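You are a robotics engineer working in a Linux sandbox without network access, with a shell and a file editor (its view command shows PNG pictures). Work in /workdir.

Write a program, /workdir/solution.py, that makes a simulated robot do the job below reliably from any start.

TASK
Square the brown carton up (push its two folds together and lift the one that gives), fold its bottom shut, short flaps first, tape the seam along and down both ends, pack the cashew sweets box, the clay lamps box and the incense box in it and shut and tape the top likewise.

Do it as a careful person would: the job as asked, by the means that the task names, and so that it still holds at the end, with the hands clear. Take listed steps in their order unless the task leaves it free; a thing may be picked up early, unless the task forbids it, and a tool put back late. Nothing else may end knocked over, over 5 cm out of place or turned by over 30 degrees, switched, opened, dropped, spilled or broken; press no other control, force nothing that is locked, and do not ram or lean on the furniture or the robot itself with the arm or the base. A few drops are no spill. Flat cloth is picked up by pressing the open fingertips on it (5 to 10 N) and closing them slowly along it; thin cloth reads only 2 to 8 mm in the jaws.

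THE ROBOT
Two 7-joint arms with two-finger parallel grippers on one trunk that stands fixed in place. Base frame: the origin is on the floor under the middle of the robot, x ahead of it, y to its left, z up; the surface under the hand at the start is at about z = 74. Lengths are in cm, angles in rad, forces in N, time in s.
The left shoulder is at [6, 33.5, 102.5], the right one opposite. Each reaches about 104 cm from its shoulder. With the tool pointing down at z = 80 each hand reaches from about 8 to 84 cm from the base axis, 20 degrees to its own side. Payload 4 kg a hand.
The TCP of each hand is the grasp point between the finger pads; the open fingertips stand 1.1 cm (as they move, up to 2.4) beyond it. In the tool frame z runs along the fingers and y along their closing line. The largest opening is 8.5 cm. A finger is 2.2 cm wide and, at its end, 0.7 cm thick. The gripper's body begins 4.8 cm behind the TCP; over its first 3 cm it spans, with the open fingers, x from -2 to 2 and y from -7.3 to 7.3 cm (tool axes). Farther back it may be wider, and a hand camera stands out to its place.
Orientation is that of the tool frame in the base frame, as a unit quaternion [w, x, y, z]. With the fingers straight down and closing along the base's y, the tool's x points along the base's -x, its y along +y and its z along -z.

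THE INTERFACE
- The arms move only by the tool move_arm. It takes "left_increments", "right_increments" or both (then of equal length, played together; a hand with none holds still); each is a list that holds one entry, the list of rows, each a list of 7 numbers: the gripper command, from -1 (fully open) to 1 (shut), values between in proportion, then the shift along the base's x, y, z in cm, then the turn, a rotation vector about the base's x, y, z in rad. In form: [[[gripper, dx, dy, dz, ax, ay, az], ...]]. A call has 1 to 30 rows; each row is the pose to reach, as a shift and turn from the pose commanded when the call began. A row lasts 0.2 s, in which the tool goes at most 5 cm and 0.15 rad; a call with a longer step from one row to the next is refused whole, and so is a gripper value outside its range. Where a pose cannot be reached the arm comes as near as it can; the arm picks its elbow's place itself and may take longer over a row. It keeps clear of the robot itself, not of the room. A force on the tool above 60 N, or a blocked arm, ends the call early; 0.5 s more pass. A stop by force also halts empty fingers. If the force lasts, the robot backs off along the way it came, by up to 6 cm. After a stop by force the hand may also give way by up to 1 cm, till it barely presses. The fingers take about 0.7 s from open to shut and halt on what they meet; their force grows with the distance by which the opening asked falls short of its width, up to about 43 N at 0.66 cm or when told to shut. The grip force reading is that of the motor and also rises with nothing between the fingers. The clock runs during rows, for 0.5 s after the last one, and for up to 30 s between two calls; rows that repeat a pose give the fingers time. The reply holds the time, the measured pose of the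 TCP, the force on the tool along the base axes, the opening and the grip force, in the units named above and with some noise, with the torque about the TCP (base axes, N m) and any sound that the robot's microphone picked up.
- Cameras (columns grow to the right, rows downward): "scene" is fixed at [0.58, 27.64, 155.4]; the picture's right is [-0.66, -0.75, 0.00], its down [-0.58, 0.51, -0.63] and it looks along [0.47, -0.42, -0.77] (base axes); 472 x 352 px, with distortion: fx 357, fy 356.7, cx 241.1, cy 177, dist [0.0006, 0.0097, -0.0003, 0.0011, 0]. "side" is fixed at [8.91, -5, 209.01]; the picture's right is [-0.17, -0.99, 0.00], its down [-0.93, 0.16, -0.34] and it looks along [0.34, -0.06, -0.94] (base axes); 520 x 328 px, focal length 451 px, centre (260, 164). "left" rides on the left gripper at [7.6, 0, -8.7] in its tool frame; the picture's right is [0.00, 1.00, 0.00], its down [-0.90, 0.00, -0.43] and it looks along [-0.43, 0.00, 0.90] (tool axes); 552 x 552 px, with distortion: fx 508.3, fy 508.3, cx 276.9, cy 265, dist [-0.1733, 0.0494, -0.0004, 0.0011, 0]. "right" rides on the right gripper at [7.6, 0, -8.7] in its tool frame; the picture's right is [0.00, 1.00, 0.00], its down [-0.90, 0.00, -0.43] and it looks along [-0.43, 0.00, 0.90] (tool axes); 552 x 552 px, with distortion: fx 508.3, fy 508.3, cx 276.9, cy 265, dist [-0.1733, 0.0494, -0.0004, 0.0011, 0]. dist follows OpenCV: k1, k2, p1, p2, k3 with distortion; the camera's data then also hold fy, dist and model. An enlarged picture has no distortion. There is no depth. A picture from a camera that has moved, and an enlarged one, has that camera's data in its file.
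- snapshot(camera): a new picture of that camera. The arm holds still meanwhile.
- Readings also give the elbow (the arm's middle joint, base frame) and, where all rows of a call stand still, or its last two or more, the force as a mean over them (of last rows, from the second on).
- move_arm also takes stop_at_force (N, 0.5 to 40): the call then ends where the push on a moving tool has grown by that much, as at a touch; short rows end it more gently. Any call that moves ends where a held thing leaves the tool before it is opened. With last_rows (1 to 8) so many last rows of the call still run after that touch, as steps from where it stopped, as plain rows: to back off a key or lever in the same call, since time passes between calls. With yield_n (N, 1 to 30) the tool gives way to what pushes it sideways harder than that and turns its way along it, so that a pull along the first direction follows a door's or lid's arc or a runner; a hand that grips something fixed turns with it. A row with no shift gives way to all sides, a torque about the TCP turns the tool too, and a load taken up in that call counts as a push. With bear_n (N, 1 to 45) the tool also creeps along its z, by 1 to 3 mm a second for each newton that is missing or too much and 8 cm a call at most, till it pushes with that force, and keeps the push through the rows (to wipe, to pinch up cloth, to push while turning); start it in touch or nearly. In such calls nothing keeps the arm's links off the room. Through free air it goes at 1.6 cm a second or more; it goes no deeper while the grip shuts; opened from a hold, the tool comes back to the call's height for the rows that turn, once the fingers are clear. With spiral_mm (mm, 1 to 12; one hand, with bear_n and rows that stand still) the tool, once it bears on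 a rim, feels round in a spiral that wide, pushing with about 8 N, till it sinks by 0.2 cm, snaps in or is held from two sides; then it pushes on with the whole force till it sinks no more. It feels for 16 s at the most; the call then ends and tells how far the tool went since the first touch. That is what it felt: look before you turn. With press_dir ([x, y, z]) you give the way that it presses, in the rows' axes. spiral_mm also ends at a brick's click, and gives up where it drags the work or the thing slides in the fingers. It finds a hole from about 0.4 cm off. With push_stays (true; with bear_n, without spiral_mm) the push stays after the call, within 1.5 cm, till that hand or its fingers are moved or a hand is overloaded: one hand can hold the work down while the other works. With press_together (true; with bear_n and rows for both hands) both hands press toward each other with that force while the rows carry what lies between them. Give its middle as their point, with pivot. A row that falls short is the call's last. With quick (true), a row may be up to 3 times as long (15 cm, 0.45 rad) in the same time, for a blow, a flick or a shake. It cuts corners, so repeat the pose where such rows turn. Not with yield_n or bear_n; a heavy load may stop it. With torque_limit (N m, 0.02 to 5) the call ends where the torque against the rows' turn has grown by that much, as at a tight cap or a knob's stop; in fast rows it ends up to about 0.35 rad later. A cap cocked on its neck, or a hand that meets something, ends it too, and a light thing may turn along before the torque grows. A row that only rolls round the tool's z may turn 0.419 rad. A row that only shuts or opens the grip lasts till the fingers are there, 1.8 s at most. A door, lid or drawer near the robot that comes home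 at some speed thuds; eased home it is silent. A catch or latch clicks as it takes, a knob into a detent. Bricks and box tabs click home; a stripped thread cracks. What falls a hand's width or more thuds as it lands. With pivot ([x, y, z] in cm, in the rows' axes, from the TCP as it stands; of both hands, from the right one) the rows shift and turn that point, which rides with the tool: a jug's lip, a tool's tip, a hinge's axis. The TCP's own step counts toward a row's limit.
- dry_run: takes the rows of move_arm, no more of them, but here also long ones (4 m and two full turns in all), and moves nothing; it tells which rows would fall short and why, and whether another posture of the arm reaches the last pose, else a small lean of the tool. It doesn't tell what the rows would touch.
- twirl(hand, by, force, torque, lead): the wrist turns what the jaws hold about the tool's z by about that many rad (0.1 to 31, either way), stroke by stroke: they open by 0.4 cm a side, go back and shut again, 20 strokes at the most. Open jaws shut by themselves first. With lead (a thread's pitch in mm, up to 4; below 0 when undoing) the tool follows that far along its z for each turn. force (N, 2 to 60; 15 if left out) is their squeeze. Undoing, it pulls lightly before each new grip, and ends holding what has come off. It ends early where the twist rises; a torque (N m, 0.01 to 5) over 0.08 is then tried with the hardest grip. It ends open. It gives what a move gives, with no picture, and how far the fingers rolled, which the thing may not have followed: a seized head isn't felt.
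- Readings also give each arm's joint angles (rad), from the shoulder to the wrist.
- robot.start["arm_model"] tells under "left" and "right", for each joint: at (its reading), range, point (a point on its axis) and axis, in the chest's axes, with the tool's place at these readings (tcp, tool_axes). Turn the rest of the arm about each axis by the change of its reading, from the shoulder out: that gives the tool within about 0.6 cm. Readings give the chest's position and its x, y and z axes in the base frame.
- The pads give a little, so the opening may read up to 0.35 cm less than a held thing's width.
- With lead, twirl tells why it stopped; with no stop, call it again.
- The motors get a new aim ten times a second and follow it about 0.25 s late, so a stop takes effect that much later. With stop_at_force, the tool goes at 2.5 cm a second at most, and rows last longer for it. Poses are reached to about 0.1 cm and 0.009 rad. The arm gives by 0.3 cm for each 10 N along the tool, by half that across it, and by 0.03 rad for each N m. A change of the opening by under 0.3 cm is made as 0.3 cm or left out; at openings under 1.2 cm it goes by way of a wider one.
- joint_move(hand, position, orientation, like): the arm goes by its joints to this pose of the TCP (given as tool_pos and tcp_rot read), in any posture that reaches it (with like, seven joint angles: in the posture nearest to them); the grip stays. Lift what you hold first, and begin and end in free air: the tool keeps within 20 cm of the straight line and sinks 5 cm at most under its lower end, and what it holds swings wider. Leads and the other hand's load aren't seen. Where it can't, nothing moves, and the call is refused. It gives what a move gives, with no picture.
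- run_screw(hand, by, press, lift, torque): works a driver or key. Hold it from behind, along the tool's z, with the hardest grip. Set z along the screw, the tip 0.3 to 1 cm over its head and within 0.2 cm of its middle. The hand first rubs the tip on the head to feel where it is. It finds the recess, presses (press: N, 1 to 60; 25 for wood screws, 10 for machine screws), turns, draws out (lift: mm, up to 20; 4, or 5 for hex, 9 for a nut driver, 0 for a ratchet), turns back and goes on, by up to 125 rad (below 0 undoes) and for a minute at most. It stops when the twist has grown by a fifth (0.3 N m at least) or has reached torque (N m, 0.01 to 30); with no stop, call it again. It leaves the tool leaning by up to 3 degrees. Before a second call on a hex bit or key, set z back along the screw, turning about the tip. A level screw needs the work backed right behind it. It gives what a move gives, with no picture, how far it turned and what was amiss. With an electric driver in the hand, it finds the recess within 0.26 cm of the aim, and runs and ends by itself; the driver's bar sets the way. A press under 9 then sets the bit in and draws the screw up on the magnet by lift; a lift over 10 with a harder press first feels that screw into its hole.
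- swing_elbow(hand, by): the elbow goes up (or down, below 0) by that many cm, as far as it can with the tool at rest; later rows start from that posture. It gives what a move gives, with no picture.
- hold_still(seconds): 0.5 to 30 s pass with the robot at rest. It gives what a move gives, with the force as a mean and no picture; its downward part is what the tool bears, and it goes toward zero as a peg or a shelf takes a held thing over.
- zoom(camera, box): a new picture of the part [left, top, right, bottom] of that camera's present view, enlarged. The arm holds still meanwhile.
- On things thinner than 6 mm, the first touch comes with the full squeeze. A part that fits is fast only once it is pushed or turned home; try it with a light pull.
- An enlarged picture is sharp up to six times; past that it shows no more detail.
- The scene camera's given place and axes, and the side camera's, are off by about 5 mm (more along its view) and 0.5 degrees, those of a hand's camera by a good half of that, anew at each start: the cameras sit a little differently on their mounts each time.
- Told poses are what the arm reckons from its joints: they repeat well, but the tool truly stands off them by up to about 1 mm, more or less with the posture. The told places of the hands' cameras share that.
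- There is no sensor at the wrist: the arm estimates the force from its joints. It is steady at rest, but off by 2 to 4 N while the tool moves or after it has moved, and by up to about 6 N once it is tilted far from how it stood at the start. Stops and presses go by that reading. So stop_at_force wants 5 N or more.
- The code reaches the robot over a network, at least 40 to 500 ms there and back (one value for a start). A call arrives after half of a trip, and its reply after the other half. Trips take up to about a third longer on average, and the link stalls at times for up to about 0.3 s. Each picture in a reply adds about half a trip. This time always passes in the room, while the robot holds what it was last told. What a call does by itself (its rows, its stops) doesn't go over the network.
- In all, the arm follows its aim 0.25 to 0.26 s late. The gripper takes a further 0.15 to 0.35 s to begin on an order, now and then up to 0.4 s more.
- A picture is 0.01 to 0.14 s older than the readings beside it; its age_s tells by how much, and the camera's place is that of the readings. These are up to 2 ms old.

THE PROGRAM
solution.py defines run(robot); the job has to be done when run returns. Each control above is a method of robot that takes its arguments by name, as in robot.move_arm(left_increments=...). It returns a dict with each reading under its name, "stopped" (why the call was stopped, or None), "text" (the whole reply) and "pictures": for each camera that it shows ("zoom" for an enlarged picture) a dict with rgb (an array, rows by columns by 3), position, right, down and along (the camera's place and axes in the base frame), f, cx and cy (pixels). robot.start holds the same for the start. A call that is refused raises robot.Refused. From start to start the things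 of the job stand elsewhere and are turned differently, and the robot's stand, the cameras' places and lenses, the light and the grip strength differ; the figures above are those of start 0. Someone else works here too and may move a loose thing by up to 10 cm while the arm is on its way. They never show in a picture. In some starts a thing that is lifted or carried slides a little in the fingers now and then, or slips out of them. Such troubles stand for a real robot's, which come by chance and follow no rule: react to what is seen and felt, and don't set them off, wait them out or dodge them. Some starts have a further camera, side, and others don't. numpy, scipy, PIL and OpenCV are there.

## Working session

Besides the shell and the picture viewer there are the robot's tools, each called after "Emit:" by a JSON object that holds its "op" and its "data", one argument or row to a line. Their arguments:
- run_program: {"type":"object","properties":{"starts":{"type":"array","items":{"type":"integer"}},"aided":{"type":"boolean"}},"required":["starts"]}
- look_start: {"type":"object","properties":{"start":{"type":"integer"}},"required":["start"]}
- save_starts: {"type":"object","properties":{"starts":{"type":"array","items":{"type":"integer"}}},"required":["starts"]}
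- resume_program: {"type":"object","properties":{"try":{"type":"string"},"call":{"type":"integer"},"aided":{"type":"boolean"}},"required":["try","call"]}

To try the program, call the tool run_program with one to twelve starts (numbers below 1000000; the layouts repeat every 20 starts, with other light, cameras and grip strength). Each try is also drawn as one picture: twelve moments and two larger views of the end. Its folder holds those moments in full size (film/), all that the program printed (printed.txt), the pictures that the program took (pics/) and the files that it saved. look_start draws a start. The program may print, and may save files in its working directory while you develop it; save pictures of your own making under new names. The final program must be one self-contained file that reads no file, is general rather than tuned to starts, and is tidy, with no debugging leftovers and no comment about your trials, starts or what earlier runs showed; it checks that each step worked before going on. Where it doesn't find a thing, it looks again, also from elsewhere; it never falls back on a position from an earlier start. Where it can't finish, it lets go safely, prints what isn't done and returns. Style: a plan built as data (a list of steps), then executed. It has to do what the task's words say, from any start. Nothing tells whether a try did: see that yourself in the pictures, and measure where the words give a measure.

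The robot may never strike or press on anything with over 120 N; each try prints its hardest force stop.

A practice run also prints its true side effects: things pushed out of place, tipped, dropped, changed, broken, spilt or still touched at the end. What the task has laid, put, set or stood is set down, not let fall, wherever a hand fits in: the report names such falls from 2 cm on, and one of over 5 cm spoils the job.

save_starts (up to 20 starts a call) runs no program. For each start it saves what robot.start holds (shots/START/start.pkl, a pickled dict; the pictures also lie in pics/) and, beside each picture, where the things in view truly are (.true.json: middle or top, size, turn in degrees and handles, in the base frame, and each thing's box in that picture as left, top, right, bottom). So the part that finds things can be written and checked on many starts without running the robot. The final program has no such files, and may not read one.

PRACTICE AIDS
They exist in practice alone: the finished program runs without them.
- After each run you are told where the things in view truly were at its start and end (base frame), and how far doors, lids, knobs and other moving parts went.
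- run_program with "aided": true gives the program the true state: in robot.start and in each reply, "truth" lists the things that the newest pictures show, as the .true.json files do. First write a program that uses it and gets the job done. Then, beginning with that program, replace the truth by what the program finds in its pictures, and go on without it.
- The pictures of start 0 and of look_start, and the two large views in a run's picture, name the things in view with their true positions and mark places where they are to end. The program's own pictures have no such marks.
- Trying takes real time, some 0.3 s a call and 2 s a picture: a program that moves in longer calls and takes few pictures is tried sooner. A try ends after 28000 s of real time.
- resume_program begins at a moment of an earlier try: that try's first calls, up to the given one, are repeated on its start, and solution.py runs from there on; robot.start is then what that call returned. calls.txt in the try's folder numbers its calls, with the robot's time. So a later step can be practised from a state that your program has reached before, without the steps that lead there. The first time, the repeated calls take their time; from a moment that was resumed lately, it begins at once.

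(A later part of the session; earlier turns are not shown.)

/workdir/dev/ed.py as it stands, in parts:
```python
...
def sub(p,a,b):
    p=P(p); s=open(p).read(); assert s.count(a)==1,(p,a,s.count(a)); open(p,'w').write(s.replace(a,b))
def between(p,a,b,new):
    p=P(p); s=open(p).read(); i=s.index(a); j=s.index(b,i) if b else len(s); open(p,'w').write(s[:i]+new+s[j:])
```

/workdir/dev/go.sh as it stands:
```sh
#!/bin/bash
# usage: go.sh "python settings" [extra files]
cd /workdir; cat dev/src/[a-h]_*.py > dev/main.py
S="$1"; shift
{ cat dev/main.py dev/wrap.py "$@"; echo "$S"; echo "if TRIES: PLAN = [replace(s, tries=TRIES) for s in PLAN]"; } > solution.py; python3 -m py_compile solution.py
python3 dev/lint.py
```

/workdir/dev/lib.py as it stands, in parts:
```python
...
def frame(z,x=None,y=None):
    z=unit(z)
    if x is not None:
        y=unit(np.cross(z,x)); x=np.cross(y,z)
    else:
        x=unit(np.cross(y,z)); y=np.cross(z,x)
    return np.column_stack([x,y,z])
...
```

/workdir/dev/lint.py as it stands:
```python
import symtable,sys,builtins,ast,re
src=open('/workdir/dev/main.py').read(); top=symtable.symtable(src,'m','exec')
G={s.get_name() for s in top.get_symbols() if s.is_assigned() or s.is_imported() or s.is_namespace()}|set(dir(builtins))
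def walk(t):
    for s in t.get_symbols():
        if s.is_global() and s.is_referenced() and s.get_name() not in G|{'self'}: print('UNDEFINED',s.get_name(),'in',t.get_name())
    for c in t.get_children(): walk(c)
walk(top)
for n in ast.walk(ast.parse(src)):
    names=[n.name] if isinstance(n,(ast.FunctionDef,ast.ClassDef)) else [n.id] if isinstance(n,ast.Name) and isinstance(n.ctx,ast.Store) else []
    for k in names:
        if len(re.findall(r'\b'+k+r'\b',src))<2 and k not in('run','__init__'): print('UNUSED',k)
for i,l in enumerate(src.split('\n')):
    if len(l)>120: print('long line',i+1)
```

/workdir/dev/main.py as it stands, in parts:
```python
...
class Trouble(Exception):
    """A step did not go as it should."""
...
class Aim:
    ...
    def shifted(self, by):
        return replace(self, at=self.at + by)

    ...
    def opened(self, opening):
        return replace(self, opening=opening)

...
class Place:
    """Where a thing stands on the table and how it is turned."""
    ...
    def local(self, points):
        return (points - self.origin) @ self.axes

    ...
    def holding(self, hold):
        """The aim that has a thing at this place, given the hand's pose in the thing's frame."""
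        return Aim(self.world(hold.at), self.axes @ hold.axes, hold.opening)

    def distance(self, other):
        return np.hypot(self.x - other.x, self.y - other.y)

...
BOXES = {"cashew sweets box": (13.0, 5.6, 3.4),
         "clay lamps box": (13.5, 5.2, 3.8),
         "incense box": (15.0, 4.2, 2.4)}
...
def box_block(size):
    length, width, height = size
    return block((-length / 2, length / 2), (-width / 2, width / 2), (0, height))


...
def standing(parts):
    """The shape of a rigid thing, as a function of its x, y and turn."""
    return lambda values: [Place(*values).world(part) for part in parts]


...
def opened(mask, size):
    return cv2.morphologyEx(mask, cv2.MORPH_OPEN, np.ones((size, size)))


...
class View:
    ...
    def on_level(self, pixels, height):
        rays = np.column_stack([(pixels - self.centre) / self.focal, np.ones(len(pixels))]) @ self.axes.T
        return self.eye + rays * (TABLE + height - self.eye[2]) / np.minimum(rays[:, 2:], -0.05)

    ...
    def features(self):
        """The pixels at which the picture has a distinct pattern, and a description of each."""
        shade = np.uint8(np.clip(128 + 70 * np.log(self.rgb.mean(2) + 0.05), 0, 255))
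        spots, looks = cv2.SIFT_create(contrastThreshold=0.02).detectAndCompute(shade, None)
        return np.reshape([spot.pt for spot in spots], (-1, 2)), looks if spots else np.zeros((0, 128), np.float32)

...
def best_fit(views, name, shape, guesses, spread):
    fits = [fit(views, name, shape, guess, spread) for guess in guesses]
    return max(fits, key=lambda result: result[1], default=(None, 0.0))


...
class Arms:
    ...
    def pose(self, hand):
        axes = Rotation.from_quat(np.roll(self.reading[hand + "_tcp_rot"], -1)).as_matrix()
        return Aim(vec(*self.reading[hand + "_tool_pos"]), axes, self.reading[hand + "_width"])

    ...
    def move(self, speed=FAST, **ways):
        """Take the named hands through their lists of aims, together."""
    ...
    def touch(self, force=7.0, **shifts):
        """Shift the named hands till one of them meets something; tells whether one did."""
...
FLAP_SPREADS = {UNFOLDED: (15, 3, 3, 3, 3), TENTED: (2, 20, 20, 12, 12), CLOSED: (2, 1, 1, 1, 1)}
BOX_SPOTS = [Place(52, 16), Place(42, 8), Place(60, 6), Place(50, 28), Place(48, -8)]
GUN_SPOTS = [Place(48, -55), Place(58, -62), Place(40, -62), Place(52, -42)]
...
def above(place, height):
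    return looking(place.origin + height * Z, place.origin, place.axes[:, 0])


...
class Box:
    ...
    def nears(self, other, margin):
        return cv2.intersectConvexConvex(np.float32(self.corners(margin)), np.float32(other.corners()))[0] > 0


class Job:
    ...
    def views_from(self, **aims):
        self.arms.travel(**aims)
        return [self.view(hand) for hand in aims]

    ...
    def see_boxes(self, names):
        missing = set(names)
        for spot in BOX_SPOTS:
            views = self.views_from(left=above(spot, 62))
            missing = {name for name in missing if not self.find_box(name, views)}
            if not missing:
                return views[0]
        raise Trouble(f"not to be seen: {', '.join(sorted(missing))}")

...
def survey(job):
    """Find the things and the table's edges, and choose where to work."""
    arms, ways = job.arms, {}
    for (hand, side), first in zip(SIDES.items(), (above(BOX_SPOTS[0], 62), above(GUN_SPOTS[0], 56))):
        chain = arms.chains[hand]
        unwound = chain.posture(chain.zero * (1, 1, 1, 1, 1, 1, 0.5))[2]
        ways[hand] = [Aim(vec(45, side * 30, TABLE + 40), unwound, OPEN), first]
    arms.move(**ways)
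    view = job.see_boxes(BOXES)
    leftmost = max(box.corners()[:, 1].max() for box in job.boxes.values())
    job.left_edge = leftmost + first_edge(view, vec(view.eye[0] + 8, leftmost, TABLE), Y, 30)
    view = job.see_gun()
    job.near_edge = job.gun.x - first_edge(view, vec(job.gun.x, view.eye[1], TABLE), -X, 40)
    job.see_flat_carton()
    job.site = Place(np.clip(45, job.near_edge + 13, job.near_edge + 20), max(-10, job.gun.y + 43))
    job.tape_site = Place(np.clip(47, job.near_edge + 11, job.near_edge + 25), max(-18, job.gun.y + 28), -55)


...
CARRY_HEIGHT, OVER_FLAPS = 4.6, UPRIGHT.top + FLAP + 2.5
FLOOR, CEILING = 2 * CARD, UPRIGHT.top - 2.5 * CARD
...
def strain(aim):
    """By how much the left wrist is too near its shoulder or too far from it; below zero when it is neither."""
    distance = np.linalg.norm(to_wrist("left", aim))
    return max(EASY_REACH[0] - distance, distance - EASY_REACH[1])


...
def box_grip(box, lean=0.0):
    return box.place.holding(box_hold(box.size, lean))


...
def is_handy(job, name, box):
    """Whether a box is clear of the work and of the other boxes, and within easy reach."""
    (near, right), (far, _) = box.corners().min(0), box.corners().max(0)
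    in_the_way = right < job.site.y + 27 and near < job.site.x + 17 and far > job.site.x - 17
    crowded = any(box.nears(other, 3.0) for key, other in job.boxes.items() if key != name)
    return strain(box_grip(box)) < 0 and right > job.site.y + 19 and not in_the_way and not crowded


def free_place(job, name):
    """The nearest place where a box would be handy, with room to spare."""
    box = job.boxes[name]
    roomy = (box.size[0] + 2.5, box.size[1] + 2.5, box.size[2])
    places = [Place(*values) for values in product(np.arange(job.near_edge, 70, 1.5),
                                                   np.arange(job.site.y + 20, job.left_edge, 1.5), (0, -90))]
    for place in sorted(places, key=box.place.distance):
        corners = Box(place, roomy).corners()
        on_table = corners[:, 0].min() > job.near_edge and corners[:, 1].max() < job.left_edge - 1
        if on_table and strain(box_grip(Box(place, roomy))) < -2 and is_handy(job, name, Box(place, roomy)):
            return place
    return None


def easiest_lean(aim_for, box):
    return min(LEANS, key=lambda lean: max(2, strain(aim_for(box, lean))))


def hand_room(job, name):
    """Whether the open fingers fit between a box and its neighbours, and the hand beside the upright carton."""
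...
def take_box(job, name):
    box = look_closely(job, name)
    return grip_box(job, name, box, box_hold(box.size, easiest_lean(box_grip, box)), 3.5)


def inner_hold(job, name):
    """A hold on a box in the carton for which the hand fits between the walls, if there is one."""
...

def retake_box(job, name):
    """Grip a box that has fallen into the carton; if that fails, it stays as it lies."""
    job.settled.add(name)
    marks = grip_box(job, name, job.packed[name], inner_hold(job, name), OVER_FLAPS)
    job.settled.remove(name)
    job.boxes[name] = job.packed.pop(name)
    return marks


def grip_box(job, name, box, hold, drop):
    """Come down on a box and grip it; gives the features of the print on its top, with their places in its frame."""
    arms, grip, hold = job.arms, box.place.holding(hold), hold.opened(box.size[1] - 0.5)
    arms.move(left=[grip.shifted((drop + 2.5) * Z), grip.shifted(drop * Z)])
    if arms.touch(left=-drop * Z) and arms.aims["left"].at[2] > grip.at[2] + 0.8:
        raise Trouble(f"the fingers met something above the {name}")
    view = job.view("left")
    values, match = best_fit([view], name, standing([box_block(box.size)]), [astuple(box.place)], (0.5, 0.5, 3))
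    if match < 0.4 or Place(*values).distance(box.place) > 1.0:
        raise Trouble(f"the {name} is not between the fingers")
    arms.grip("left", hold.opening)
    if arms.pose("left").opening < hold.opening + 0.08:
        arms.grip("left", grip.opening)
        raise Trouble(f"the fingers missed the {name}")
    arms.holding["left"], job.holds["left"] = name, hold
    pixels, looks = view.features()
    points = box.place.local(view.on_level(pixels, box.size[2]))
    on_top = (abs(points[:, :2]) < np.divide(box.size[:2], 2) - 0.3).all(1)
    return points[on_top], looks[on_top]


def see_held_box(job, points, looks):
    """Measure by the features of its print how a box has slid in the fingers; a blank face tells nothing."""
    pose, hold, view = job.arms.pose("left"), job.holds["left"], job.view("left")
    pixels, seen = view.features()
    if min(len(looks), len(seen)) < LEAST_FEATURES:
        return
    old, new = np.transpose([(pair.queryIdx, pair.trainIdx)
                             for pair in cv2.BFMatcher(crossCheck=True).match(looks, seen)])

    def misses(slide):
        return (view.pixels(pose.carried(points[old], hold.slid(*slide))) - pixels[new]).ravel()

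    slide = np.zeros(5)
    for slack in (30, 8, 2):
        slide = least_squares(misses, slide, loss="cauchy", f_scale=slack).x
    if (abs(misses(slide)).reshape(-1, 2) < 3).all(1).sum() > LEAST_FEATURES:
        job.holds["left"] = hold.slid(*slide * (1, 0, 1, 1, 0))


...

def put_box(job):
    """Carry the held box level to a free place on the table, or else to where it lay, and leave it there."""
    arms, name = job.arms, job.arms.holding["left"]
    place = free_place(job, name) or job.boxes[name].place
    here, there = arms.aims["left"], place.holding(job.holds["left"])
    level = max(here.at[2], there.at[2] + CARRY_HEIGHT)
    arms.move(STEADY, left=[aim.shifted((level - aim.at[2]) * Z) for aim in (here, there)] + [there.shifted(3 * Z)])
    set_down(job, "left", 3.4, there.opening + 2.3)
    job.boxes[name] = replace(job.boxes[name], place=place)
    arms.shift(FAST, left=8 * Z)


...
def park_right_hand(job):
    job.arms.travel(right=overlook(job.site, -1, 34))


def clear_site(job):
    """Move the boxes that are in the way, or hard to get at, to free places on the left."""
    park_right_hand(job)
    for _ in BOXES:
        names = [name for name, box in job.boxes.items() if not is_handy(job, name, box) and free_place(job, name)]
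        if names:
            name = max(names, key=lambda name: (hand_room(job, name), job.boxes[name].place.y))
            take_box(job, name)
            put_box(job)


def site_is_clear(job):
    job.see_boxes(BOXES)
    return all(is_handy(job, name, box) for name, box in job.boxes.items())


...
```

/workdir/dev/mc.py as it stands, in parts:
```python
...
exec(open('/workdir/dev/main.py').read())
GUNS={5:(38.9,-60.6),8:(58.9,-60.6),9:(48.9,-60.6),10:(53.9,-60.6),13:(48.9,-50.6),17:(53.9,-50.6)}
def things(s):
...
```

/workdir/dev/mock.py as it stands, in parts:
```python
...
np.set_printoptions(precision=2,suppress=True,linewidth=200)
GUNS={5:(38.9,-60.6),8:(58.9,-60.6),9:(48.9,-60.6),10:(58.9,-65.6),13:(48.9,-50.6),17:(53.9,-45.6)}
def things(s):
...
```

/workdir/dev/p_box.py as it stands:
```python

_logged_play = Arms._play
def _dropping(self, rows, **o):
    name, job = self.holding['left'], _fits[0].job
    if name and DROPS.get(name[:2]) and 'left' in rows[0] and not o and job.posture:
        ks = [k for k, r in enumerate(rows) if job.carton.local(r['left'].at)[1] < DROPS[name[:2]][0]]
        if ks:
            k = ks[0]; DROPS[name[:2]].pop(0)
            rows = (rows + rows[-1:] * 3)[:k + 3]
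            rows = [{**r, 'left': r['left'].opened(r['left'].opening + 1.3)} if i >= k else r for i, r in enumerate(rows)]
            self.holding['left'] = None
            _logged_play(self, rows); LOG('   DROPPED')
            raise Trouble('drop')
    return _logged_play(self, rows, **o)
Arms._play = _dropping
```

```bash
cd /workdir; cat dev/src/g_tape.py
```

```text
# ---------------------------------------------------------------- the tape

GUN_HOLD = Aim(GUN_GRIP, rot(Y, -45) @ DOWN, SHUT)    # the right hand in the gun's frame
HANDLE_WIDTH, HANDLE_HEIGHT = 2.2, 3.2
BEHIND_PLATE = GUN_GRIP - 1.2 * X   # where the fingers clear the side plate, whichever way up the gun is
RIGHTING = {0: (0, 0), 90: (-55, -3), 180: (78, -8), 270: (62, 0)}    # by roll: roll on so far, let go at this pitch
GRIP_LEANS = (-10, 0, 12, -25, 25, -40, 40)    # of the wrist toward the nose of a fallen gun
HAND_POINTS = np.array([(0, 2.5, -4), (0, -2.5, -4), (0, 0, -12), (0, 0, -20), CAMERA_AT])
TAPE_DOWN = 4.7                     # how far down each end the roller goes
WALL_PRESS, TOP_PRESS = 1.3, 0.6    # how far the roller is aimed into the card
TAPE_CONTRAST = 0.22
UP_TILT, DOWN_TILT = 10, 52         # of the handle, going up the first end and down the second


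def gun_look(place):
    return above(Place(*place.world(vec(3, -1, 0))[:2], np.clip(place.turn, -30, 20)), 38)


def rolling(job, roller, tilt, place=None):
    """The aim that has the gun's roller at a point of the carton's frame, its handle tilted ahead."""
    hold, axes = job.holds["right"], rot(X, tilt) @ np.column_stack([-Z, Y, X])
    return (place or job.carton).holding(Aim(roller + axes @ (hold.at - GUN_ROLLER), axes @ hold.axes, SHUT))


def gun_ready(job):
    site = job.tape_site
    return rolling(job, 5.5 * Z, 15, Place(site.x + 3, site.y - 31, -90))


def gun_beside(job):
    return rolling(job, vec(14, 2, job.posture.top + 4), 30)


def gun_tipped(place, hold):
    """The aim, between lying and ready, that has the gun nose down just above a place."""
    return replace(place, pitch=30).holding(hold).shifted(4 * Z)


def see_held_gun(job):
    """Measure by its hub how the gun sits in the fingers; tells whether it is there."""
    pose, hold, views = job.arms.pose("right"), job.holds["right"], [job.view("right")]
    for spread in ((0.2, 0.3, 0.2, 6), (1.5, 0.3, 1.0, 12)):
        slide, match = best_fit(views, "tape gun", lambda slide: [pose.carried(GUN_HUB, hold.slid(*slide))],
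                                [(0, 0, 0, pitch) for pitch in (0, -12, 12)], spread)
        if match > 0.7:
            job.holds["right"] = hold.slid(*slide * (1, 0, 1, 1))
            return True
    return False


def look_at_gun(job):
    for _ in range(4):
        expected = job.gun
        if not job.find_gun(job.views_from(right=gun_look(expected))):
            job.see_gun()
        if job.gun.distance(expected) < 2:
            return job.gun
    raise Trouble("the tape gun is not where it was seen")


def gun_is_handy(job):
    grip = job.gun.holding(GUN_HOLD)
    return not job.gun.roll and -30 < job.gun.turn < 22 and job.gun.y < job.tape_site.y - 26 \
        and grip.at[0] > 32 and np.linalg.norm(to_wrist("right", grip)) > 24.3


def close_on_handle(job, grip, up):
    arms = job.arms
    arms.move(STEADY, right=[grip.shifted(5.5 * up)])
    if arms.touch(8.0, right=-5.5 * up) and arms.aims["right"].at[2] > grip.at[2] + 0.5:
        raise Trouble("the fingers met something above the tape gun's handle")
    arms.grip("right", SHUT)
    if abs(arms.pose("right").opening - (HANDLE_HEIGHT if job.gun.roll % 180 else HANDLE_WIDTH)) > 0.5:
        arms.grip("right", grip.opening)
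        raise Trouble("the tape gun's handle is not between the fingers")
    arms.holding["right"] = "tape gun"


def righting_moves(job):
    """Holds on a fallen or strayed gun, each with a way to a free spot; first those that also turn and tip it."""
    gun, spot = job.gun, replace(job.gun, x=job.tape_site.x + 4, y=job.tape_site.y - 42)
    roll, pitch = RIGHTING[gun.roll]
    turn = wrapped((-15 if roll > 0 else 5) - gun.turn)
    moves = [(turn, roll, pitch)] if abs(turn) < 100 else []
    moves += [(share * turn, 0, gun.pitch) for share in (0.5, 0.25, 0)]
    for (turn, roll, pitch), lean, half in product(moves, GRIP_LEANS, (0, 180)):
        axes = rot(Z, gun.turn) @ rot(Y, min(gun.pitch, 35) + lean) @ rot(Z, half) @ DOWN
        grip = Aim(gun.world(BEHIND_PLATE), axes, SHUT).raised(3)
        turning = [replace(spot, turn=gun.turn + share * turn, roll=gun.roll + share * roll / 3) for share in (0.5, 1)]
        yield (Aim(gun.local(grip.at), gun.axes.T @ axes, SHUT),
               [gun, replace(gun, y=spot.y), *turning, replace(turning[1], roll=gun.roll + roll, pitch=pitch)])


def hindrance(job, hold, places):
    """By how much a move overtaxes the arm, or has the hand too near the table, the gun or the carton."""
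    way = [place.holding(hold) for place in places]
    points = np.array([aim.at + HAND_POINTS @ aim.axes.T for aim in way])
    from_carton = (abs(job.carton.local(points[0])) - (FLANK, END, job.posture.top + 4)).max(1).min()
    from_gun = np.linalg.norm(hold.at + hold.axes @ CAMERA_AT - GUN_BODY, axis=1).min()
    return max(0, 3.5 - from_gun, TABLE + 3.5 - points[..., 2].min(), (5 - from_carton) / 10,
               *(overreach("right", aim) for aim in way))


def set_gun_right(job):
    """Bring a fallen or strayed gun one move nearer to lying handy."""
    arms = job.arms
    hold, places = min(righting_moves(job), key=lambda move: hindrance(job, *move))
    grip = job.gun.holding(hold).opened(5.5)
    heading = wrapped(np.degrees(np.arctan2(grip.axes[1, 0], grip.axes[0, 0])) + 33) - 33
    beside = grip.shifted(4 * unit((grip.at - job.carton.origin) * (1, 1, 0)) - 8 * grip.axes[:, 2])
    arms.move(right=[replace(beside.raised(27), axes=rot(Z, share * heading) @ DOWN) for share in (0.5, 1)] + [beside])
    close_on_handle(job, grip, -grip.axes[:, 2])
    job.holds["right"] = hold
    arms.move(STEADY, right=[place.holding(hold).shifted(2.5 * Z) for place in places])
    set_down(job, "right", 3.1, 4.6)
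    job.gun, away = places[-2], arms.aims["right"].shifted(-6 * arms.aims["right"].axes[:, 2])
    arms.move(STEADY, right=[away, away.shifted(10 * Z)])


def lay_gun_handy(job):
    for _ in range(7):
        look_at_gun(job)
        if gun_is_handy(job):
            return
        set_gun_right(job)
    raise Trouble("the tape gun does not come to lie hub up")


def grasp_gun(job):
    arms = job.arms
    lay_gun_handy(job)
    grip, job.holds["right"] = job.gun.holding(GUN_HOLD).opened(5.5), GUN_HOLD
    job.gun_home = job.gun_home or job.gun
    arms.move(right=[grip.shifted(12 * Z)])
    close_on_handle(job, grip, Z)
    if not holds_gun(job):
        set_down(job, "right", 0.1, grip.opening)
        raise Trouble("the tape gun does not sit well in the fingers")
    arms.shift(SLOW, right=2 * Z)
    arms.move(STEADY, right=[gun_tipped(job.gun, job.holds["right"])])


def sits_well(job):
    hold = job.holds["right"]
    return abs(lean_of(hold) - lean_of(GUN_HOLD)) < 9 and np.linalg.norm(hold.at - GUN_HOLD.at) < 1.5


def take_gun(job):
    """Get the gun ready; one that has been in hand already may have shifted the carton."""
    arms = job.arms
    if arms.holding["right"] and not (holds_gun(job) and is_ready_to_tape(job)):
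        return_gun(job)
    if job.gun_home and not arms.holding["right"] and not is_ready_to_tape(job):
        lay_gun_handy(job)
        job.see_carton()
        swivel(job, to_tape=True)
    if not arms.holding["right"]:
        grasp_gun(job)
    arms.travel(right=gun_ready(job))


def holds_gun(job):
    return bool(job.arms.holding["right"]) and see_held_gun(job) and sits_well(job)


def return_gun(job):
    """Lay the gun where it was found; one that has slid in the fingers may hang low, and is lowered from higher up."""
    arms = job.arms
    if not arms.holding["right"]:
        grasp_gun(job)
    hold, spare = (job.holds["right"], 0) if holds_gun(job) else (GUN_HOLD, 12)
    home = job.gun_home.holding(hold)
    arms.travel(right=gun_tipped(job.gun_home, hold).shifted(spare * Z))
    arms.raise_elbow("right")
    arms.move(STEADY, right=[home.shifted((3 + spare) * Z)])
    set_down(job, "right", 3.6 + spare, 5.5)
    job.gun = job.gun_home
    arms.move(right=[home.opened(5.5).shifted(12 * Z), gun_look(job.gun)])


def gun_is_back(job):
    if job.arms.holding["right"]:
        return False
    if not job.find_gun(job.views_from(right=gun_look(job.gun_home))):
        job.see_gun()
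    if job.gun.distance(job.gun_home) < 3 and abs(wrapped(job.gun.turn - job.gun_home.turn)) < 15:
        job.gun_home = None
    return job.gun_home is None


def tape_seam(job):
    """With the left hand holding the flaps shut, roll tape up one end, along the seam and down the other."""
    arms = job.arms
    job.see_carton()
    harder = 1.25 ** job.tape_passes[job.posture]
    wall_press, top_press = harder * WALL_PRESS, harder * TOP_PRESS
    job.tape_passes[job.posture] += 1
    carton, top = job.carton, job.posture.top
    wall, over, low = END + CARD / 2 + ROLLER_RADIUS, top + ROLLER_RADIUS, top - TAPE_DOWN

    def roll(speed, tilt, *points):
        """Take the roller through points (y, z); gives where it then is."""
        tilts = np.broadcast_to(tilt, len(points))
        arms.move(speed, right=[rolling(job, vec(0, *point), tilt) for point, tilt in zip(points, tilts)])
        return carton.local(arms.pose("right").carried(GUN_ROLLER, job.holds["right"]))[1:]

    def astride(height, turn):
        return carton.aim(vec(0, -5, top + height), rot(Z, turn) @ rot(Y, -30) @ DOWN, OPEN)

    near_flap = carton.aim(vec(-6.3, 0, top + 0.3), rot(Z, -28) @ rot(Y, -46) @ DOWN, 6.5)
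    arms.move(left=[astride(12, 65), astride(6.5, 65)])
    press_down(job, astride(0.1, 40), 26)

    arms.move(right=[gun_beside(job), rolling(job, vec(0, wall + 2.5, top + 3), 25),
                     rolling(job, vec(0, wall + 2.5, low), UP_TILT)])
    if not holds_gun(job):
        raise Trouble("the tape gun has turned in the fingers")
    first, _ = roll(SLOW, UP_TILT, (wall - 0.8, low))
    _, level = roll(CREEP, UP_TILT, (first - wall_press, low), (first - wall_press, over - top_press - 0.2),
                    (first - 3, over - top_press)) - (0, top_press)
    roll(CREEP, UP_TILT, (first - 3, level), (3.5, level))

    arms.shift(SLOW, left=2.5 * Z)
    arms.move(left=[carton.aim(vec(-5, -9, top + 4), rot(Y, -12) @ DOWN, 6.5),
                    near_flap.shifted(carton.axes @ vec(-2, -5, 4)), near_flap.shifted(2 * Z)])
    press_down(job, near_flap, 26)

    second = first - 2 * wall
    along = sweep(3.5, second + 1.2, 0.35)
    roll(2 * CREEP, np.interp(-along, [-3.5, 10], [UP_TILT, DOWN_TILT]), *[(y, level) for y in along])
    second, _ = roll(CREEP, DOWN_TILT, (second - 0.6, level), (second - 0.6, top - 1.4), (second + 1.0, top - 1.4))
    roll(CREEP, DOWN_TILT, (second + wall_press, top - 1.1), (second + wall_press, low))
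    snaps = arms.sounds.count("snap")
    for tilt in sweep(DOWN_TILT - 4, 24, 4):
        if arms.sounds.count("snap") == snaps:
            roll(SLOW, tilt, (second + 0.5, low + 0.4))
    roll(STEADY, 40, (second - 4, low + 1), (second - 4, top))
    arms.shift(SLOW, left=2.5 * Z)
    arms.move(left=[near_flap.shifted(12 * Z)], right=[gun_ready(job)])


def withdraw_gun(job):
    arms = job.arms
    if arms.holding["right"]:
        arms.move(STEADY, right=[arms.aims["right"].raised(job.posture.top + 24), gun_beside(job), gun_ready(job)])
    back_off(job)


def tape_contrast(job, view, ys, zs):
    """How much the card's colour in the seam's plane differs from that to both sides, at each y and z."""
    def colour(xs):
        points = job.carton.world(block(xs, ys, zs)).reshape(len(xs), -1, 3)
        return np.log(np.median(sample(view.rgb, view.pixels(points)), axis=0) + 0.02)

    across = np.linspace(-1.2, 1.2, 13)
    return abs(colour(across) - (colour(across - 4.6) + colour(across + 4.6)) / 2).sum(1)


def seam_is_taped(job):
    job.flaps = TENTED
    contrast = tape_contrast(job, job.see_carton()[0], np.arange(-11, 12, 2), [job.posture.top])
    if min(job.folds[2:]) > 65 and contrast.min() > TAPE_CONTRAST:
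        job.flaps = CLOSED
    return job.flaps == CLOSED


def see_tape_ends(job):
    carton, top = job.carton, job.posture.top
    views = job.views_from(**{hand: looking(carton.world(vec(3, side * (END + 21), top + 22)),
                                            carton.world(vec(0, side * END, top))) for hand, side in SIDES.items()})
    job.tape_ends = [tape_contrast(job, view, [side * (END + CARD / 2)], top - vec(1.0, 2.6, 4.2))
                     for view, side in zip(views, SIDES.values())]


def ends_are_taped(job):
    return np.min(job.tape_ends) > TAPE_CONTRAST
```

```bash
cd /workdir; cat dev/ed.py; sed -n 1,30p dev/src/a_base.py; grep -n "def on_level" -A8 dev/src/b_vision.py; grep -n "def standing" -A5 dev/src/*.py; grep -n "def box_block" -A4 dev/src/*.py
```

```text
D='/workdir/dev/src/'
import glob
def P(p): return glob.glob(D+p+'_*.py')[0] if len(p)==1 else p
def sub(p,a,b):
    p=P(p); s=open(p).read(); assert s.count(a)==1,(p,a,s.count(a)); open(p,'w').write(s.replace(a,b))
def between(p,a,b,new):
    p=P(p); s=open(p).read(); i=s.index(a); j=s.index(b,i) if b else len(s); open(p,'w').write(s[:i]+new+s[j:])
"""Square a flat carton up, shut and tape its bottom, pack three boxes, shut and tape its top.

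Lengths are in cm, angles in degrees and forces in N. A thing's own frame has its origin on the
table under its middle; the carton's has x across its seam and y along it, toward the left hand.
"""
import re
from collections import Counter
from dataclasses import astuple, dataclass, replace
from functools import partial
from itertools import product
from typing import Callable

import cv2
import numpy as np
from scipy.optimize import least_squares
from scipy.spatial.transform import Rotation

X, Y, Z = np.eye(3)
TABLE = 74.0
SIDES = {"left": 1, "right": -1}
OPEN, SHUT = 8.5, 0.0


class Trouble(Exception):
    """A step did not go as it should."""


# ---------------------------------------------------------------- geometry

def vec(*values):
74:    def on_level(self, pixels, height):
75-        rays = np.column_stack([(pixels - self.centre) / self.focal, np.ones(len(pixels))]) @ self.axes.T
76-        return self.eye + rays * (TABLE + height - self.eye[2]) / np.minimum(rays[:, 2:], -0.05)
77-
78-    def blobs(self, name, height, least_area, gap):
79-        """Middle and long axis of the largest patches of a colour, joined over gaps of so many cm."""
80-        scale = self.focal / (self.eye[2] - TABLE - height)
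81-        mask = opened(self.masks[name], 3)
82-        _, labels = cv2.connectedComponents(cv2.dilate(mask, np.ones((1 + int(gap * scale),) * 2)))
dev/src/a_base.py:249:def standing(parts):
dev/src/a_base.py-250-    """The shape of a rigid thing, as a function of its x, y and turn."""
dev/src/a_base.py-251-    return lambda values: [Place(*values).world(part) for part in parts]
dev/src/a_base.py-252-
dev/src/a_base.py-253-
dev/src/a_base.py:174:def box_block(size):
dev/src/a_base.py-175-    length, width, height = size
dev/src/a_base.py-176-    return block((-length / 2, length / 2), (-width / 2, width / 2), (0, height))
dev/src/a_base.py-177-
dev/src/a_base.py-178-
```

```bash
cd /workdir/dev; python3 - <<'E'
from ed import *
sub('a','from dataclasses import','from copy import copy\nfrom dataclasses import')
between('e','def free_place(job, name):','def easiest_lean','''def free_places(job, name):
    """The places where a box would be handy, with room to spare; the nearest comes first."""
    box = job.boxes[name]
    roomy = (box.size[0] + 2.5, box.size[1] + 2.5, box.size[2])
    places = [Place(*values) for values in product(np.arange(job.near_edge, 70, 1.5),
                                                   np.arange(job.site.y + 20, job.left_edge, 1.5), (0, -90))]
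    for place in sorted(places, key=box.place.distance):
        corners = Box(place, roomy).corners()
        on_table = corners[:, 0].min() > job.near_edge and corners[:, 1].max() < job.left_edge - 1
        if on_table and strain(box_grip(Box(place, roomy))) < -2 and is_handy(job, name, Box(place, roomy)):
            yield place


def free_place(job, name):
    return next(free_places(job, name), None)


''')
between('e','def retake_box','def see_held_box','''def retake_box(job, name):
    """Grip a box that has fallen into the carton, perhaps onto another; if that fails, it stays as it lies."""
    box = job.packed[name]
    under = [other.size[2] for key, other in job.packed.items() if key != name and box.nears(other, -1.5)]
    job.settled.add(name)
    marks = grip_box(job, name, box, inner_hold(job, name), OVER_FLAPS, FLOOR + max(under, default=0))
    job.settled.remove(name)
    job.boxes[name] = job.packed.pop(name)
    return marks


def grip_box(job, name, box, hold, drop=3.5, level=0.0):
    """Come down on a box and grip it; gives the features of the print on its top, with their places in its frame."""
    arms, grip, hold = job.arms, box.place.holding(hold).shifted(level * Z), hold.opened(box.size[1] - 0.5)
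    arms.move(left=[grip.shifted((drop + 2.5) * Z), grip.shifted(drop * Z)])
    if arms.touch(left=-drop * Z) and arms.aims["left"].at[2] > grip.at[2] + 0.8:
        raise Trouble(f"the fingers met something above the {name}")
    view, shape = job.view("left"), standing([box_block(box.size) + level * Z])
    values, match = best_fit([view], name, shape, [astuple(box.place)], (0.5, 0.5, 3))
    if match < 0.4 or Place(*values).distance(box.place) > 1.0:
        raise Trouble(f"the {name} is not between the fingers")
    arms.grip("left", hold.opening)
    if arms.pose("left").opening < hold.opening + 0.08:
        arms.grip("left", grip.opening)
        raise Trouble(f"the fingers missed the {name}")
    arms.holding["left"], job.holds["left"] = name, hold
    pixels, looks = view.features()
    points = box.place.local(view.on_level(pixels, level + box.size[2])) - level * Z
    on_top = (abs(points[:, :2]) < np.divide(box.size[:2], 2) - 0.3).all(1)
    return points[on_top], looks[on_top]


''')
sub('e','easiest_lean(box_grip, box)), 3.5)','easiest_lean(box_grip, box)))')
sub('e','''def put_box(job):
    """Carry the held box level to a free place on the table, or else to where it lay, and leave it there."""
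    arms, name = job.arms, job.arms.holding["left"]
    place = free_place(job, name) or job.boxes[name].place
''','''def put_box(job, place=None):
    """Carry the held box level to a free place on the table, or else to where it lay, and leave it there."""
    arms, name = job.arms, job.arms.holding["left"]
    place = place or free_place(job, name) or job.boxes[name].place
''')
between('e','def clear_site','def site_is_clear','''def clearing_move(job, names):
    """A box and its new place: one of these boxes, or else another whose move makes room for one of them."""
    for name in sorted(names, key=lambda name: (hand_room(job, name), job.boxes[name].place.y), reverse=True):
        for place in free_places(job, name):
            return name, place
    trial = copy(job)
    for other, box in job.boxes.items():
        for place in list(free_places(job, other))[::-3]:
            trial.boxes = {**job.boxes, other: replace(box, place=place)}
            if free_place(trial, names[0]):
                return other, place
    raise Trouble(f"there is no free place for the {names[0]}")


def clear_site(job):
    """Move the boxes that are in the way, or hard to get at, to free places on the left."""
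    park_right_hand(job)
    for _ in BOXES:
        names = [name for name, box in job.boxes.items() if not is_handy(job, name, box)]
        if names:
            name, place = clearing_move(job, names)
            take_box(job, name)
            put_box(job, place)


''')
sub('d','''    view = job.see_boxes(BOXES)
    leftmost = max(box.corners()[:, 1].max() for box in job.boxes.values())
''','''    job.see_boxes(BOXES)
    leftmost = max(box.corners()[:, 1].max() for box in job.boxes.values())
    view, = job.views_from(left=above(Place(52, np.clip(leftmost - 8, 16, 28)), 62))
''')
sub('d','''            if not missing:
                return views[0]
''','''            if not missing:
                return
''')
E
cd ..; grep -n "see_boxes" dev/src/*.py; dev/go.sh ""; time python3 dev/mc.py 20
```

```text
dev/src/d_job.py:107:    def see_boxes(self, names):
dev/src/d_job.py:175:    job.see_boxes(BOXES)
dev/src/e_boxes.py:96:            job.see_boxes(job.boxes)
dev/src/e_boxes.py:101:            job.see_boxes(job.boxes)
dev/src/e_boxes.py:232:    job.see_boxes(BOXES)
dev/src/e_boxes.py:293:        job.see_boxes(job.boxes)
0 [48.9, -60.6] ok 1.00 1 moves 3.5 5 cpu 0.1 0.6
1 [43.9, -55.6] ok 1.00 1 moves 3.4 5 cpu 0.2 0.2
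2 [53.9, -55.6] ok 1.00 1 moves 3.5 5 cpu 0.1 0.2
3 [43.9, -55.6] ok 1.00 1 moves 3.2 4 cpu 0.1 0.3
4 [53.9, -55.6] ok 1.00 1 moves 2.7 4 cpu 0.1 0.1
5 [38.9, -60.6] ok 1.00 1 moves 3.5 6 cpu 0.2 0.3
6 [43.9, -60.6] ok 1.00 1 moves 3.3 5 cpu 0.2 0.2
7 [43.9, -55.6] ok 1.00 1 moves 3.0 5 cpu 0.2 0.3
8 [58.9, -60.6] ok 1.00 1 moves 3.3 5 cpu 0.1 0.2
9 [48.9, -60.6] ok 1.00 1 moves 3.4 5 cpu 0.1 0.2
10 [53.9, -60.6] ok 1.00 1 moves 3.2 5 cpu 0.1 0.2
11 [43.9, -65.6] ok 1.00 1 moves 3.5 5 cpu 0.2 0.6
12 [48.9, -45.6] ok 1.00 1 moves 2.2 3 cpu 0.1 0.2
13 [48.9, -50.6] ok 1.00 1 moves 3.1 5 cpu 0.1 0.1
14 [38.9, -55.6] ok 1.00 1 moves 3.1 4 cpu 0.2 0.2
15 [48.9, -50.6] ok 1.00 1 moves 2.4 5 cpu 0.1 0.2
16 [43.9, -60.6] ok 1.00 1 moves 3.2 4 cpu 0.1 0.3
17 [53.9, -50.6] ok 1.00 1 moves 3.3 5 cpu 0.1 0.1
18 [53.9, -50.6] ok 1.00 1 moves 2.4 4 cpu 0.1 0.1
19 [38.9, -55.6] ok 1.00 1 moves 3.5 7 cpu 0.2 0.2
real	0m31.937s
user	0m57.649s
sys	0m0.234s
```

```bash
cd /workdir/dev; python3 - <<'E'
from ed import *
sub('d','''        missing = set(names)
        for spot in BOX_SPOTS:
''','''        missing, known = set(names), [box.place for box in self.boxes.values()]
        for spot in sorted(BOX_SPOTS, key=lambda spot: any(abs(spot.y - place.y) > 24 for place in known)):
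''')
sub('d','''    view, = job.views_from(left=above(Place(52, np.clip(leftmost - 8, 16, 28)), 62))
''','''    view, = job.views_from(left=above(max(BOX_SPOTS, key=lambda spot: spot.y), 62))
''')
sub('d','Place(50, 28)','Place(52, 26)')
sub('mock.py','10:(58.9,-65.6)','10:(53.9,-60.6)'); sub('mock.py','17:(53.9,-45.6)','17:(53.9,-50.6)')
E
cd ..; dev/go.sh "RESUME=('052_start25',196); LAST=17; DROPS={'ca':[2],'cl':[13],'in':[0]}" dev/p_box.py; python3 dev/mock.py | tail -22
```

```text
raise_elbow:540 Rflip-0.30@15x7 Rj7-0.10@2x1 Lj7-0.10@17x4 Lj135-0.33@2x1 Lflip-0.01@19x3 Rnear-0.01@12x1
carton_views:710 LJM-1.00@5x3
see_boxes:759 Lflip-0.14@2x1 LJM-1.00@2x1
tumble:1271 Rj6-0.02@5x3
tumble:1274 Rj6-0.06@5x3
fold_flaps:1326 arms-0.04@15x20
close_on_handle:1439 Rj7-0.35@12x7 Rnear-0.01@12x1
close_on_handle:1440 Rj7-0.29@14x9
grasp_gun:1510 Rflip-0.44@12x2
take_gun:1529 RJM-1.00@12x2
return_gun:1545 Rflip-0.06@12x1 Rj7-0.14@19x2
return_gun:1548 Rj135-0.06@12x1
gun_is_back:1554 RJM-1.00@1x8 Rj135-0.03@13x4
tape_seam:1584 Rj6-0.10@19x16 arms-1.91@19x10
tape_seam:1601 gun-0.74@5x3
tape_seam:1608 Lflip-0.06@19x3
```

Emit:
{"op": "resume_program", "data": {
  "try": "052_start25",
  "call": 196,
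  "aided": true
}}

```text
start 25: the program ran to its end; ended at 600 s after 84 calls; force stops 0; side effects: none; picture: runs/059_start25/film.png
truly, at the start (base frame, cm): brown carton middle [40.8, -17.3, 74.2], turned -109.0 degrees; cashew sweets box middle [27.4, 13.7, 75.7], turned -60.0 degrees; brown carton inside top [36.6, -15.9, 82.8], turned -109.0 degrees; clay lamps box middle [37.4, 5.0, 75.9], turned -89.0 degrees; incense box middle [47.5, 12.6, 75.2], turned -105.0 degrees; brown carton back top flap middle [44.1, -36.5, 75.2], turned to 0.0 degrees (shut 90.0, open 0.0); brown carton back wall middle [35.2, -33.4, 75.2], turned to 178.0 degrees (shut 90.0, open 0.0); brown carton front top flap middle [49.7, -20.4, 74.2], turned to 0.0 degrees (shut 90.0, open 0.0); brown carton left top flap middle [50.4, -17.0, 74.9], turned to 0.0 degrees (shut 90.0, open 0.0); carton leaflet middle [69.5, -20.3, 87.3], turned -107.0 degrees; brown carton back bottom flap middle [26.3, -30.3, 75.2], turned to 0.0 degrees (shut 90.0, open 0.0); brown carton left wall middle [42.0, -14.0, 74.9], turned to 2.0 degrees (shut 90.0, open 0.0); brown carton left bottom flap middle [33.5, -11.1, 74.9], turned to 0.0 degrees (shut 90.0, open 0.0); brown carton front bottom flap middle [31.9, -14.3, 74.2], turned to 0.0 degrees (shut 90.0, open 0.0); red tape gun middle [38.9, -60.6, 76.9], turned 10.0 degrees
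truly, at the end (base frame, cm): brown carton middle [47.0, -10.5, 79.2], turned -91.0 degrees; cashew sweets box middle [38.1, -18.7, 76.4], turned -1.0 degrees; brown carton inside top [38.3, -10.3, 74.8], turned -91.0 degrees; clay lamps box middle [38.4, -5.3, 76.6], turned -2.0 degrees; incense box middle [38.2, -11.9, 75.7], turned -1.0 degrees; brown carton back top flap middle [29.7, -10.2, 88.6], turned to 0.9 degrees (shut 90.0, open 0.0); brown carton front top flap middle [46.9, -10.5, 88.6], turned to 1.5 degrees (shut 90.0, open 0.0); brown carton left top flap middle [38.5, 1.8, 88.2], turned to 0.8 degrees (shut 90.0, open 0.0); brown carton right top flap middle [38.1, -22.5, 88.2], turned to 0.0 degrees (shut 90.0, open 0.0); brown carton back wall middle [29.6, -10.2, 79.2], turned to 90.4 degrees (shut 90.0, open 0.0); brown carton left wall middle [38.5, 1.8, 79.2], turned to 89.6 degrees (shut 90.0, open 0.0); brown carton right wall middle [38.0, -22.5, 79.2], turned to 89.6 degrees (shut 90.0, open 0.0); brown carton back bottom flap middle [33.9, -10.3, 74.2], turned to 90.0 degrees (shut 90.0, open 0.0); brown carton left bottom flap middle [38.5, -2.5, 74.5], turned to 89.8 degrees (shut 90.0, open 0.0); brown carton right bottom flap middle [38.1, -18.2, 74.5], turned to 89.8 degrees (shut 90.0, open 0.0); brown carton front bottom flap middle [42.7, -10.4, 74.2], turned to 90.0 degrees (shut 90.0, open 0.0)
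truly, parts that move: brown carton back top flap turns from 90 (shut) to 0 (open) degrees: 0 at the start, 0 to 1 on the way, 0.9 at the end; brown carton back wall turns from 90 (shut) to 0 (open) degrees: 178 at the start, 90.4 to 178 on the way, 90.4 at the end; brown carton front top flap turns from 90 (shut) to 0 (open) degrees: 0 at the start, 0 to 1.5 on the way, 1.5 at the end; brown carton left top flap turns from 90 (shut) to 0 (open) degrees: 0 at the start, 0 to 0.8 on the way, 0.8 at the end; brown carton back bottom flap turns from 90 (shut) to 0 (open) degrees: 0 at the start, 0 to 90.2 on the way, 90 at the end; brown carton left wall turns from 90 (shut) to 0 (open) degrees: 2 at the start, 2 to 89.6 on the way, 89.6 at the end; brown carton left bottom flap turns from 90 (shut) to 0 (open) degrees: 0 at the start, 0 to 89.9 on the way, 89.8 at the end; brown carton front bottom flap turns from 90 (shut) to 0 (open) degrees: 0 at the start, 0 to 90.2 on the way, 90 at the end
pack the cashew sweets box: drop
pack the clay lamps box: drop
pack the incense box: the rows must be a list of 1 to 30 entries
done to step 17, call 279, 599.2 s
```

```bash
cd /workdir; grep -v "fit carton\| pic \|raise_elbow\|find_carton\|travel" runs/059_start25/log.txt | sed 's/|.*!/!/; s/|.*//' | cut -c1-120 | head -50
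```

```text
== 14 pack the cashew sweets box
197 415s _dropping:1928 R(49.4,-37.6,119.9)F(-2,1,-2)w8.5 
198 418s _dropping:1928 L(47.7,28.4,90.6)F(1,0,2)w8.5 
      fit cashew sweets box (44.0,28.2,179.6) 1.00
      fit cashew sweets box (44.1,29.1,-0.2) 0.47
   seen find_box cashew sweets box True (44.0,28.2,-0.4)(13.0, 5.6, 3.4) err(0.02,0.15,-0.4)
200 420s _dropping:1928 L(41.9,28.1,80.0)F(3,-3,0)w7.4 
201 422s _dropping:1928 L(41.9,28.2,76.5)F(1,-1,1)w7.4 
      fit cashew sweets box (44.0,28.0,-0.5) 0.93
203 424s _dropping:1928 L(41.9,28.1,76.6)F(1,-0,2)w5.5 
   MOVED csb (44.0,28.1,75.7) (38.2,-11.0,76.1) 0.0 0
204 431s _dropping:1926 L(36.5,-13.9,98.1)F(1,1,1)w6.5 ! heard: thud
   DROPPED
205 434s _dropping:1928 L(36.4,-13.9,104.0)F(2,-2,2)w6.5 R(49.5,-37.7,119.8)F(-1,1,-2)w8.5 
206 435s _dropping:1928 L(35.5,-9.7,112.8)F(1,0,2)w8.5 
208 437s _dropping:1928 L(35.9,-10.8,98.6)F(1,-1,1)w7.4 
209 446s _dropping:1928 L(35.9,-10.8,77.2)F(1,-1,1)w7.4 
      fit cashew sweets box (38.0,-11.1,1.4) 0.46
211 448s _dropping:1928 L(35.9,-10.8,77.2)F(1,-1,2)w5.5 
   HELD csb (2.4,-0.0,1.2) 0
212 451s _dropping:1928 L(35.9,-14.4,98.0)F(-0,-1,-1)w5.5 
   seen held box 355 True (-0.1,0.0,0.0) 0.7
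214 461s _dropping:1928 L(35.8,-14.4,77.7)F(1,-1,-0)w5.5 ! stopped in row 25 (left hand): TOUCH
215 462s _dropping:1928 L(35.9,-14.4,77.7)F(3,-1,0)w6.5 
216 465s _dropping:1928 L(36.0,-14.3,99.2)F(2,-1,0)w6.5 
217 466s _dropping:1928 L(35.2,-10.0,112.9)F(0,-2,0)w8.5 
   packed csb(0.1,-4.0) err(-0.03,0.33,-0.2)
   done 14 at call 218
== 15 slide it aside
219 470s _dropping:1928 L(38.3,-9.2,99.3)F(3,-0,2)w4.0 
221 475s _dropping:1928 L(38.2,-9.1,83.2)F(2,-1,2)w4.0 
222 477s _dropping:1928 L(38.2,-9.1,78.3)F(2,-2,1)w4.0 
   MOVED csb (38.2,-14.5,76.4) (38.1,-18.7,76.4) -1.0 0
223 480s _dropping:1928 L(38.1,-13.9,78.3)F(0,-2,2)w4.0 
224 483s _dropping:1928 L(38.1,-13.9,99.3)F(2,-2,0)w4.0 
225 486s _dropping:1928 L(35.1,-10.1,112.8)F(0,1,1)w8.5 
   packed csb(0.1,-8.2) err(-0.02,0.32,-0.6)
   done 15 at call 226
== 16 pack the clay lamps box
227 490s _dropping:1928 L(68.0,14.0,91.1)F(2,-1,2)w8.5 
      fit clay lamps box (68.1,17.6,90.1) 1.00
      fit clay lamps box (67.6,17.5,90.0) 0.48
   seen find_box clay lamps box True (68.1,17.6,-89.9)(13.5, 5.2, 3.8) err(0.14,-0.04,0.1)
230 494s _dropping:1928 L(68.2,19.7,80.6)F(2,-1,2)w7.0 
231 497s _dropping:1928 L(68.2,19.8,77.1)F(-0,-1,1)w7.0 
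      fit clay lamps box (68.0,17.6,-89.9) 1.00
233 498s _dropping:1928 L(68.2,19.8,77.2)F(0,-2,2)w5.1 
   MOVED clb (68.3,17.6,75.9) (48.6,12.2,75.9) -2.0 180
234 504s _dropping:1926 L(43.0,-0.1,98.5)F(2,-1,1)w6.1 ! heard: thud
   DROPPED
```

```bash
cd /workdir; ls runs/059_start25/fit_21*; cp runs/059_start25/fit_210_* v/a.jpg
```

```text
runs/059_start25/fit_210_csb46.jpg
runs/059_start25/fit_218_c97.jpg
```

View /workdir/v/a.jpg

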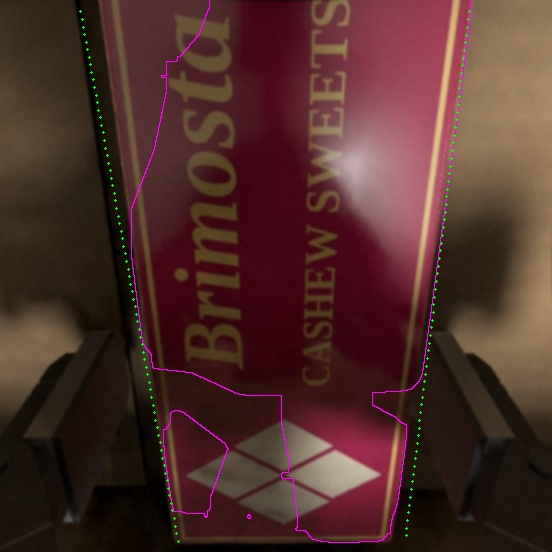

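```bash
cd /workdir; python3 - <<'E'
import glob,re,numpy as np,collections
D=collections.defaultdict(list)
for f in sorted(glob.glob('runs/05[1-9]*/log.txt')+glob.glob('runs/06*/log.txt')):
    L=open(f).read().split('\n')
    for i,l in enumerate(L):
        m=re.match(r'\s+fit (.*?) \((.*)\) ([\d.]+)',l)
        if not m: continue
        n,v=m[1],float(m[3]); r=f.split('/')[1]
        if 'box' in n:
            if ' pic ' in L[i-1] and not L[i+1].strip().startswith('fit'): D[n+' grip'].append((v,r))
            elif L[i+1].strip().startswith('fit '+n): D[n+' look'].append((v,r))
        elif n=='tape gun': D['gun %d'%len(m[2].split(','))].append((v,r))
        elif n=='carton':
            if L[i+1].strip().startswith('seen'):
                p=re.match(r'\s+fit carton \(.*\) ([\d.]+)',L[i-1]); D['carton %d'%len(m[2].split(','))].append((max(v,float(p[1]) if p else 0),r))
        else: D[n].append((v,r))
for k,v in sorted(D.items()): print(k,len(v),'median',np.median([a for a,_ in v]),sorted(v)[:5])
E
```

```text
carton 3 54 median 0.835 [(0.73, '051_start37'), (0.73, '052_start21'), (0.75, '058_start57'), (0.75, '058_start57'), (0.77, '051_start24')]
carton 8 339 median 0.96 [(0.0, '051_start32'), (0.27, '051_start32'), (0.48, '051_start32'), (0.49, '051_start32'), (0.53, '051_start32')]
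cashew sweets box grip 47 median 0.88 [(0.46, '059_start25'), (0.73, '051_start32'), (0.74, '051_start32'), (0.76, '051_start32'), (0.76, '058_start28')]
cashew sweets box look 140 median 1.0 [(0.0, '051_start32'), (0.27, '051_start32'), (0.3, '058_start29'), (0.32, '051_start32'), (0.38, '051_start23')]
clay lamps box grip 44 median 1.0 [(0.79, '051_start31'), (0.8, '058_start38'), (0.82, '051_start31'), (0.84, '051_start31'), (0.87, '051_start24')]
clay lamps box look 105 median 1.0 [(0.48, '051_start23'), (0.51, '051_start31'), (0.51, '051_start39'), (0.52, '051_start24'), (0.55, '051_start37')]
fingers 36 median 0.72 [(0.63, '052_start22'), (0.64, '051_start24'), (0.64, '058_start28'), (0.64, '058_start30'), (0.65, '058_start52')]
gun 3 179 median 0.94 [(0.13, '055_start27'), (0.14, '053_start27'), (0.15, '053_start27'), (0.16, '053_start27'), (0.16, '053_start27')]
gun 4 168 median 1.0 [(0.11, '058_start57'), (0.11, '058_start57'), (0.12, '058_start57'), (0.12, '058_start57'), (0.13, '058_start57')]
incense box grip 55 median 1.0 [(0.0, '052_start21'), (0.0, '057_start25'), (0.83, '051_start23'), (1.0, '051_start23'), (1.0, '051_start23')]
incense box look 211 median 1.0 [(0.0, '051_start31'), (0.0, '051_start31'), (0.0, '051_start31'), (0.0, '051_start31'), (0.0, '051_start31')]
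```

```bash
cd /workdir/dev; python3 - <<'E'
from ed import *
sub('e','''    view, shape = job.view("left"), standing([box_block(box.size) + level * Z])
    values, match = best_fit([view], name, shape, [astuple(box.place)], (0.5, 0.5, 3))
    if match < 0.4 or Place(*values).distance(box.place) > 1.0:
        raise Trouble(f"the {name} is not between the fingers")
''','''    view = job.view("left")
    if name not in job.packed:
        values, match = best_fit([view], name, standing([box_block(box.size)]), [astuple(box.place)], (0.5, 0.5, 3))
        if match < 0.4 or Place(*values).distance(box.place) > 1.0:
            raise Trouble(f"the {name} is not between the fingers")
''')
sub('d','''            if match > 0.7:
                ways_round''','''            if match > 0.62:
                ways_round''')
E
cd ..; dev/go.sh ""
```

```text
(no output)
```

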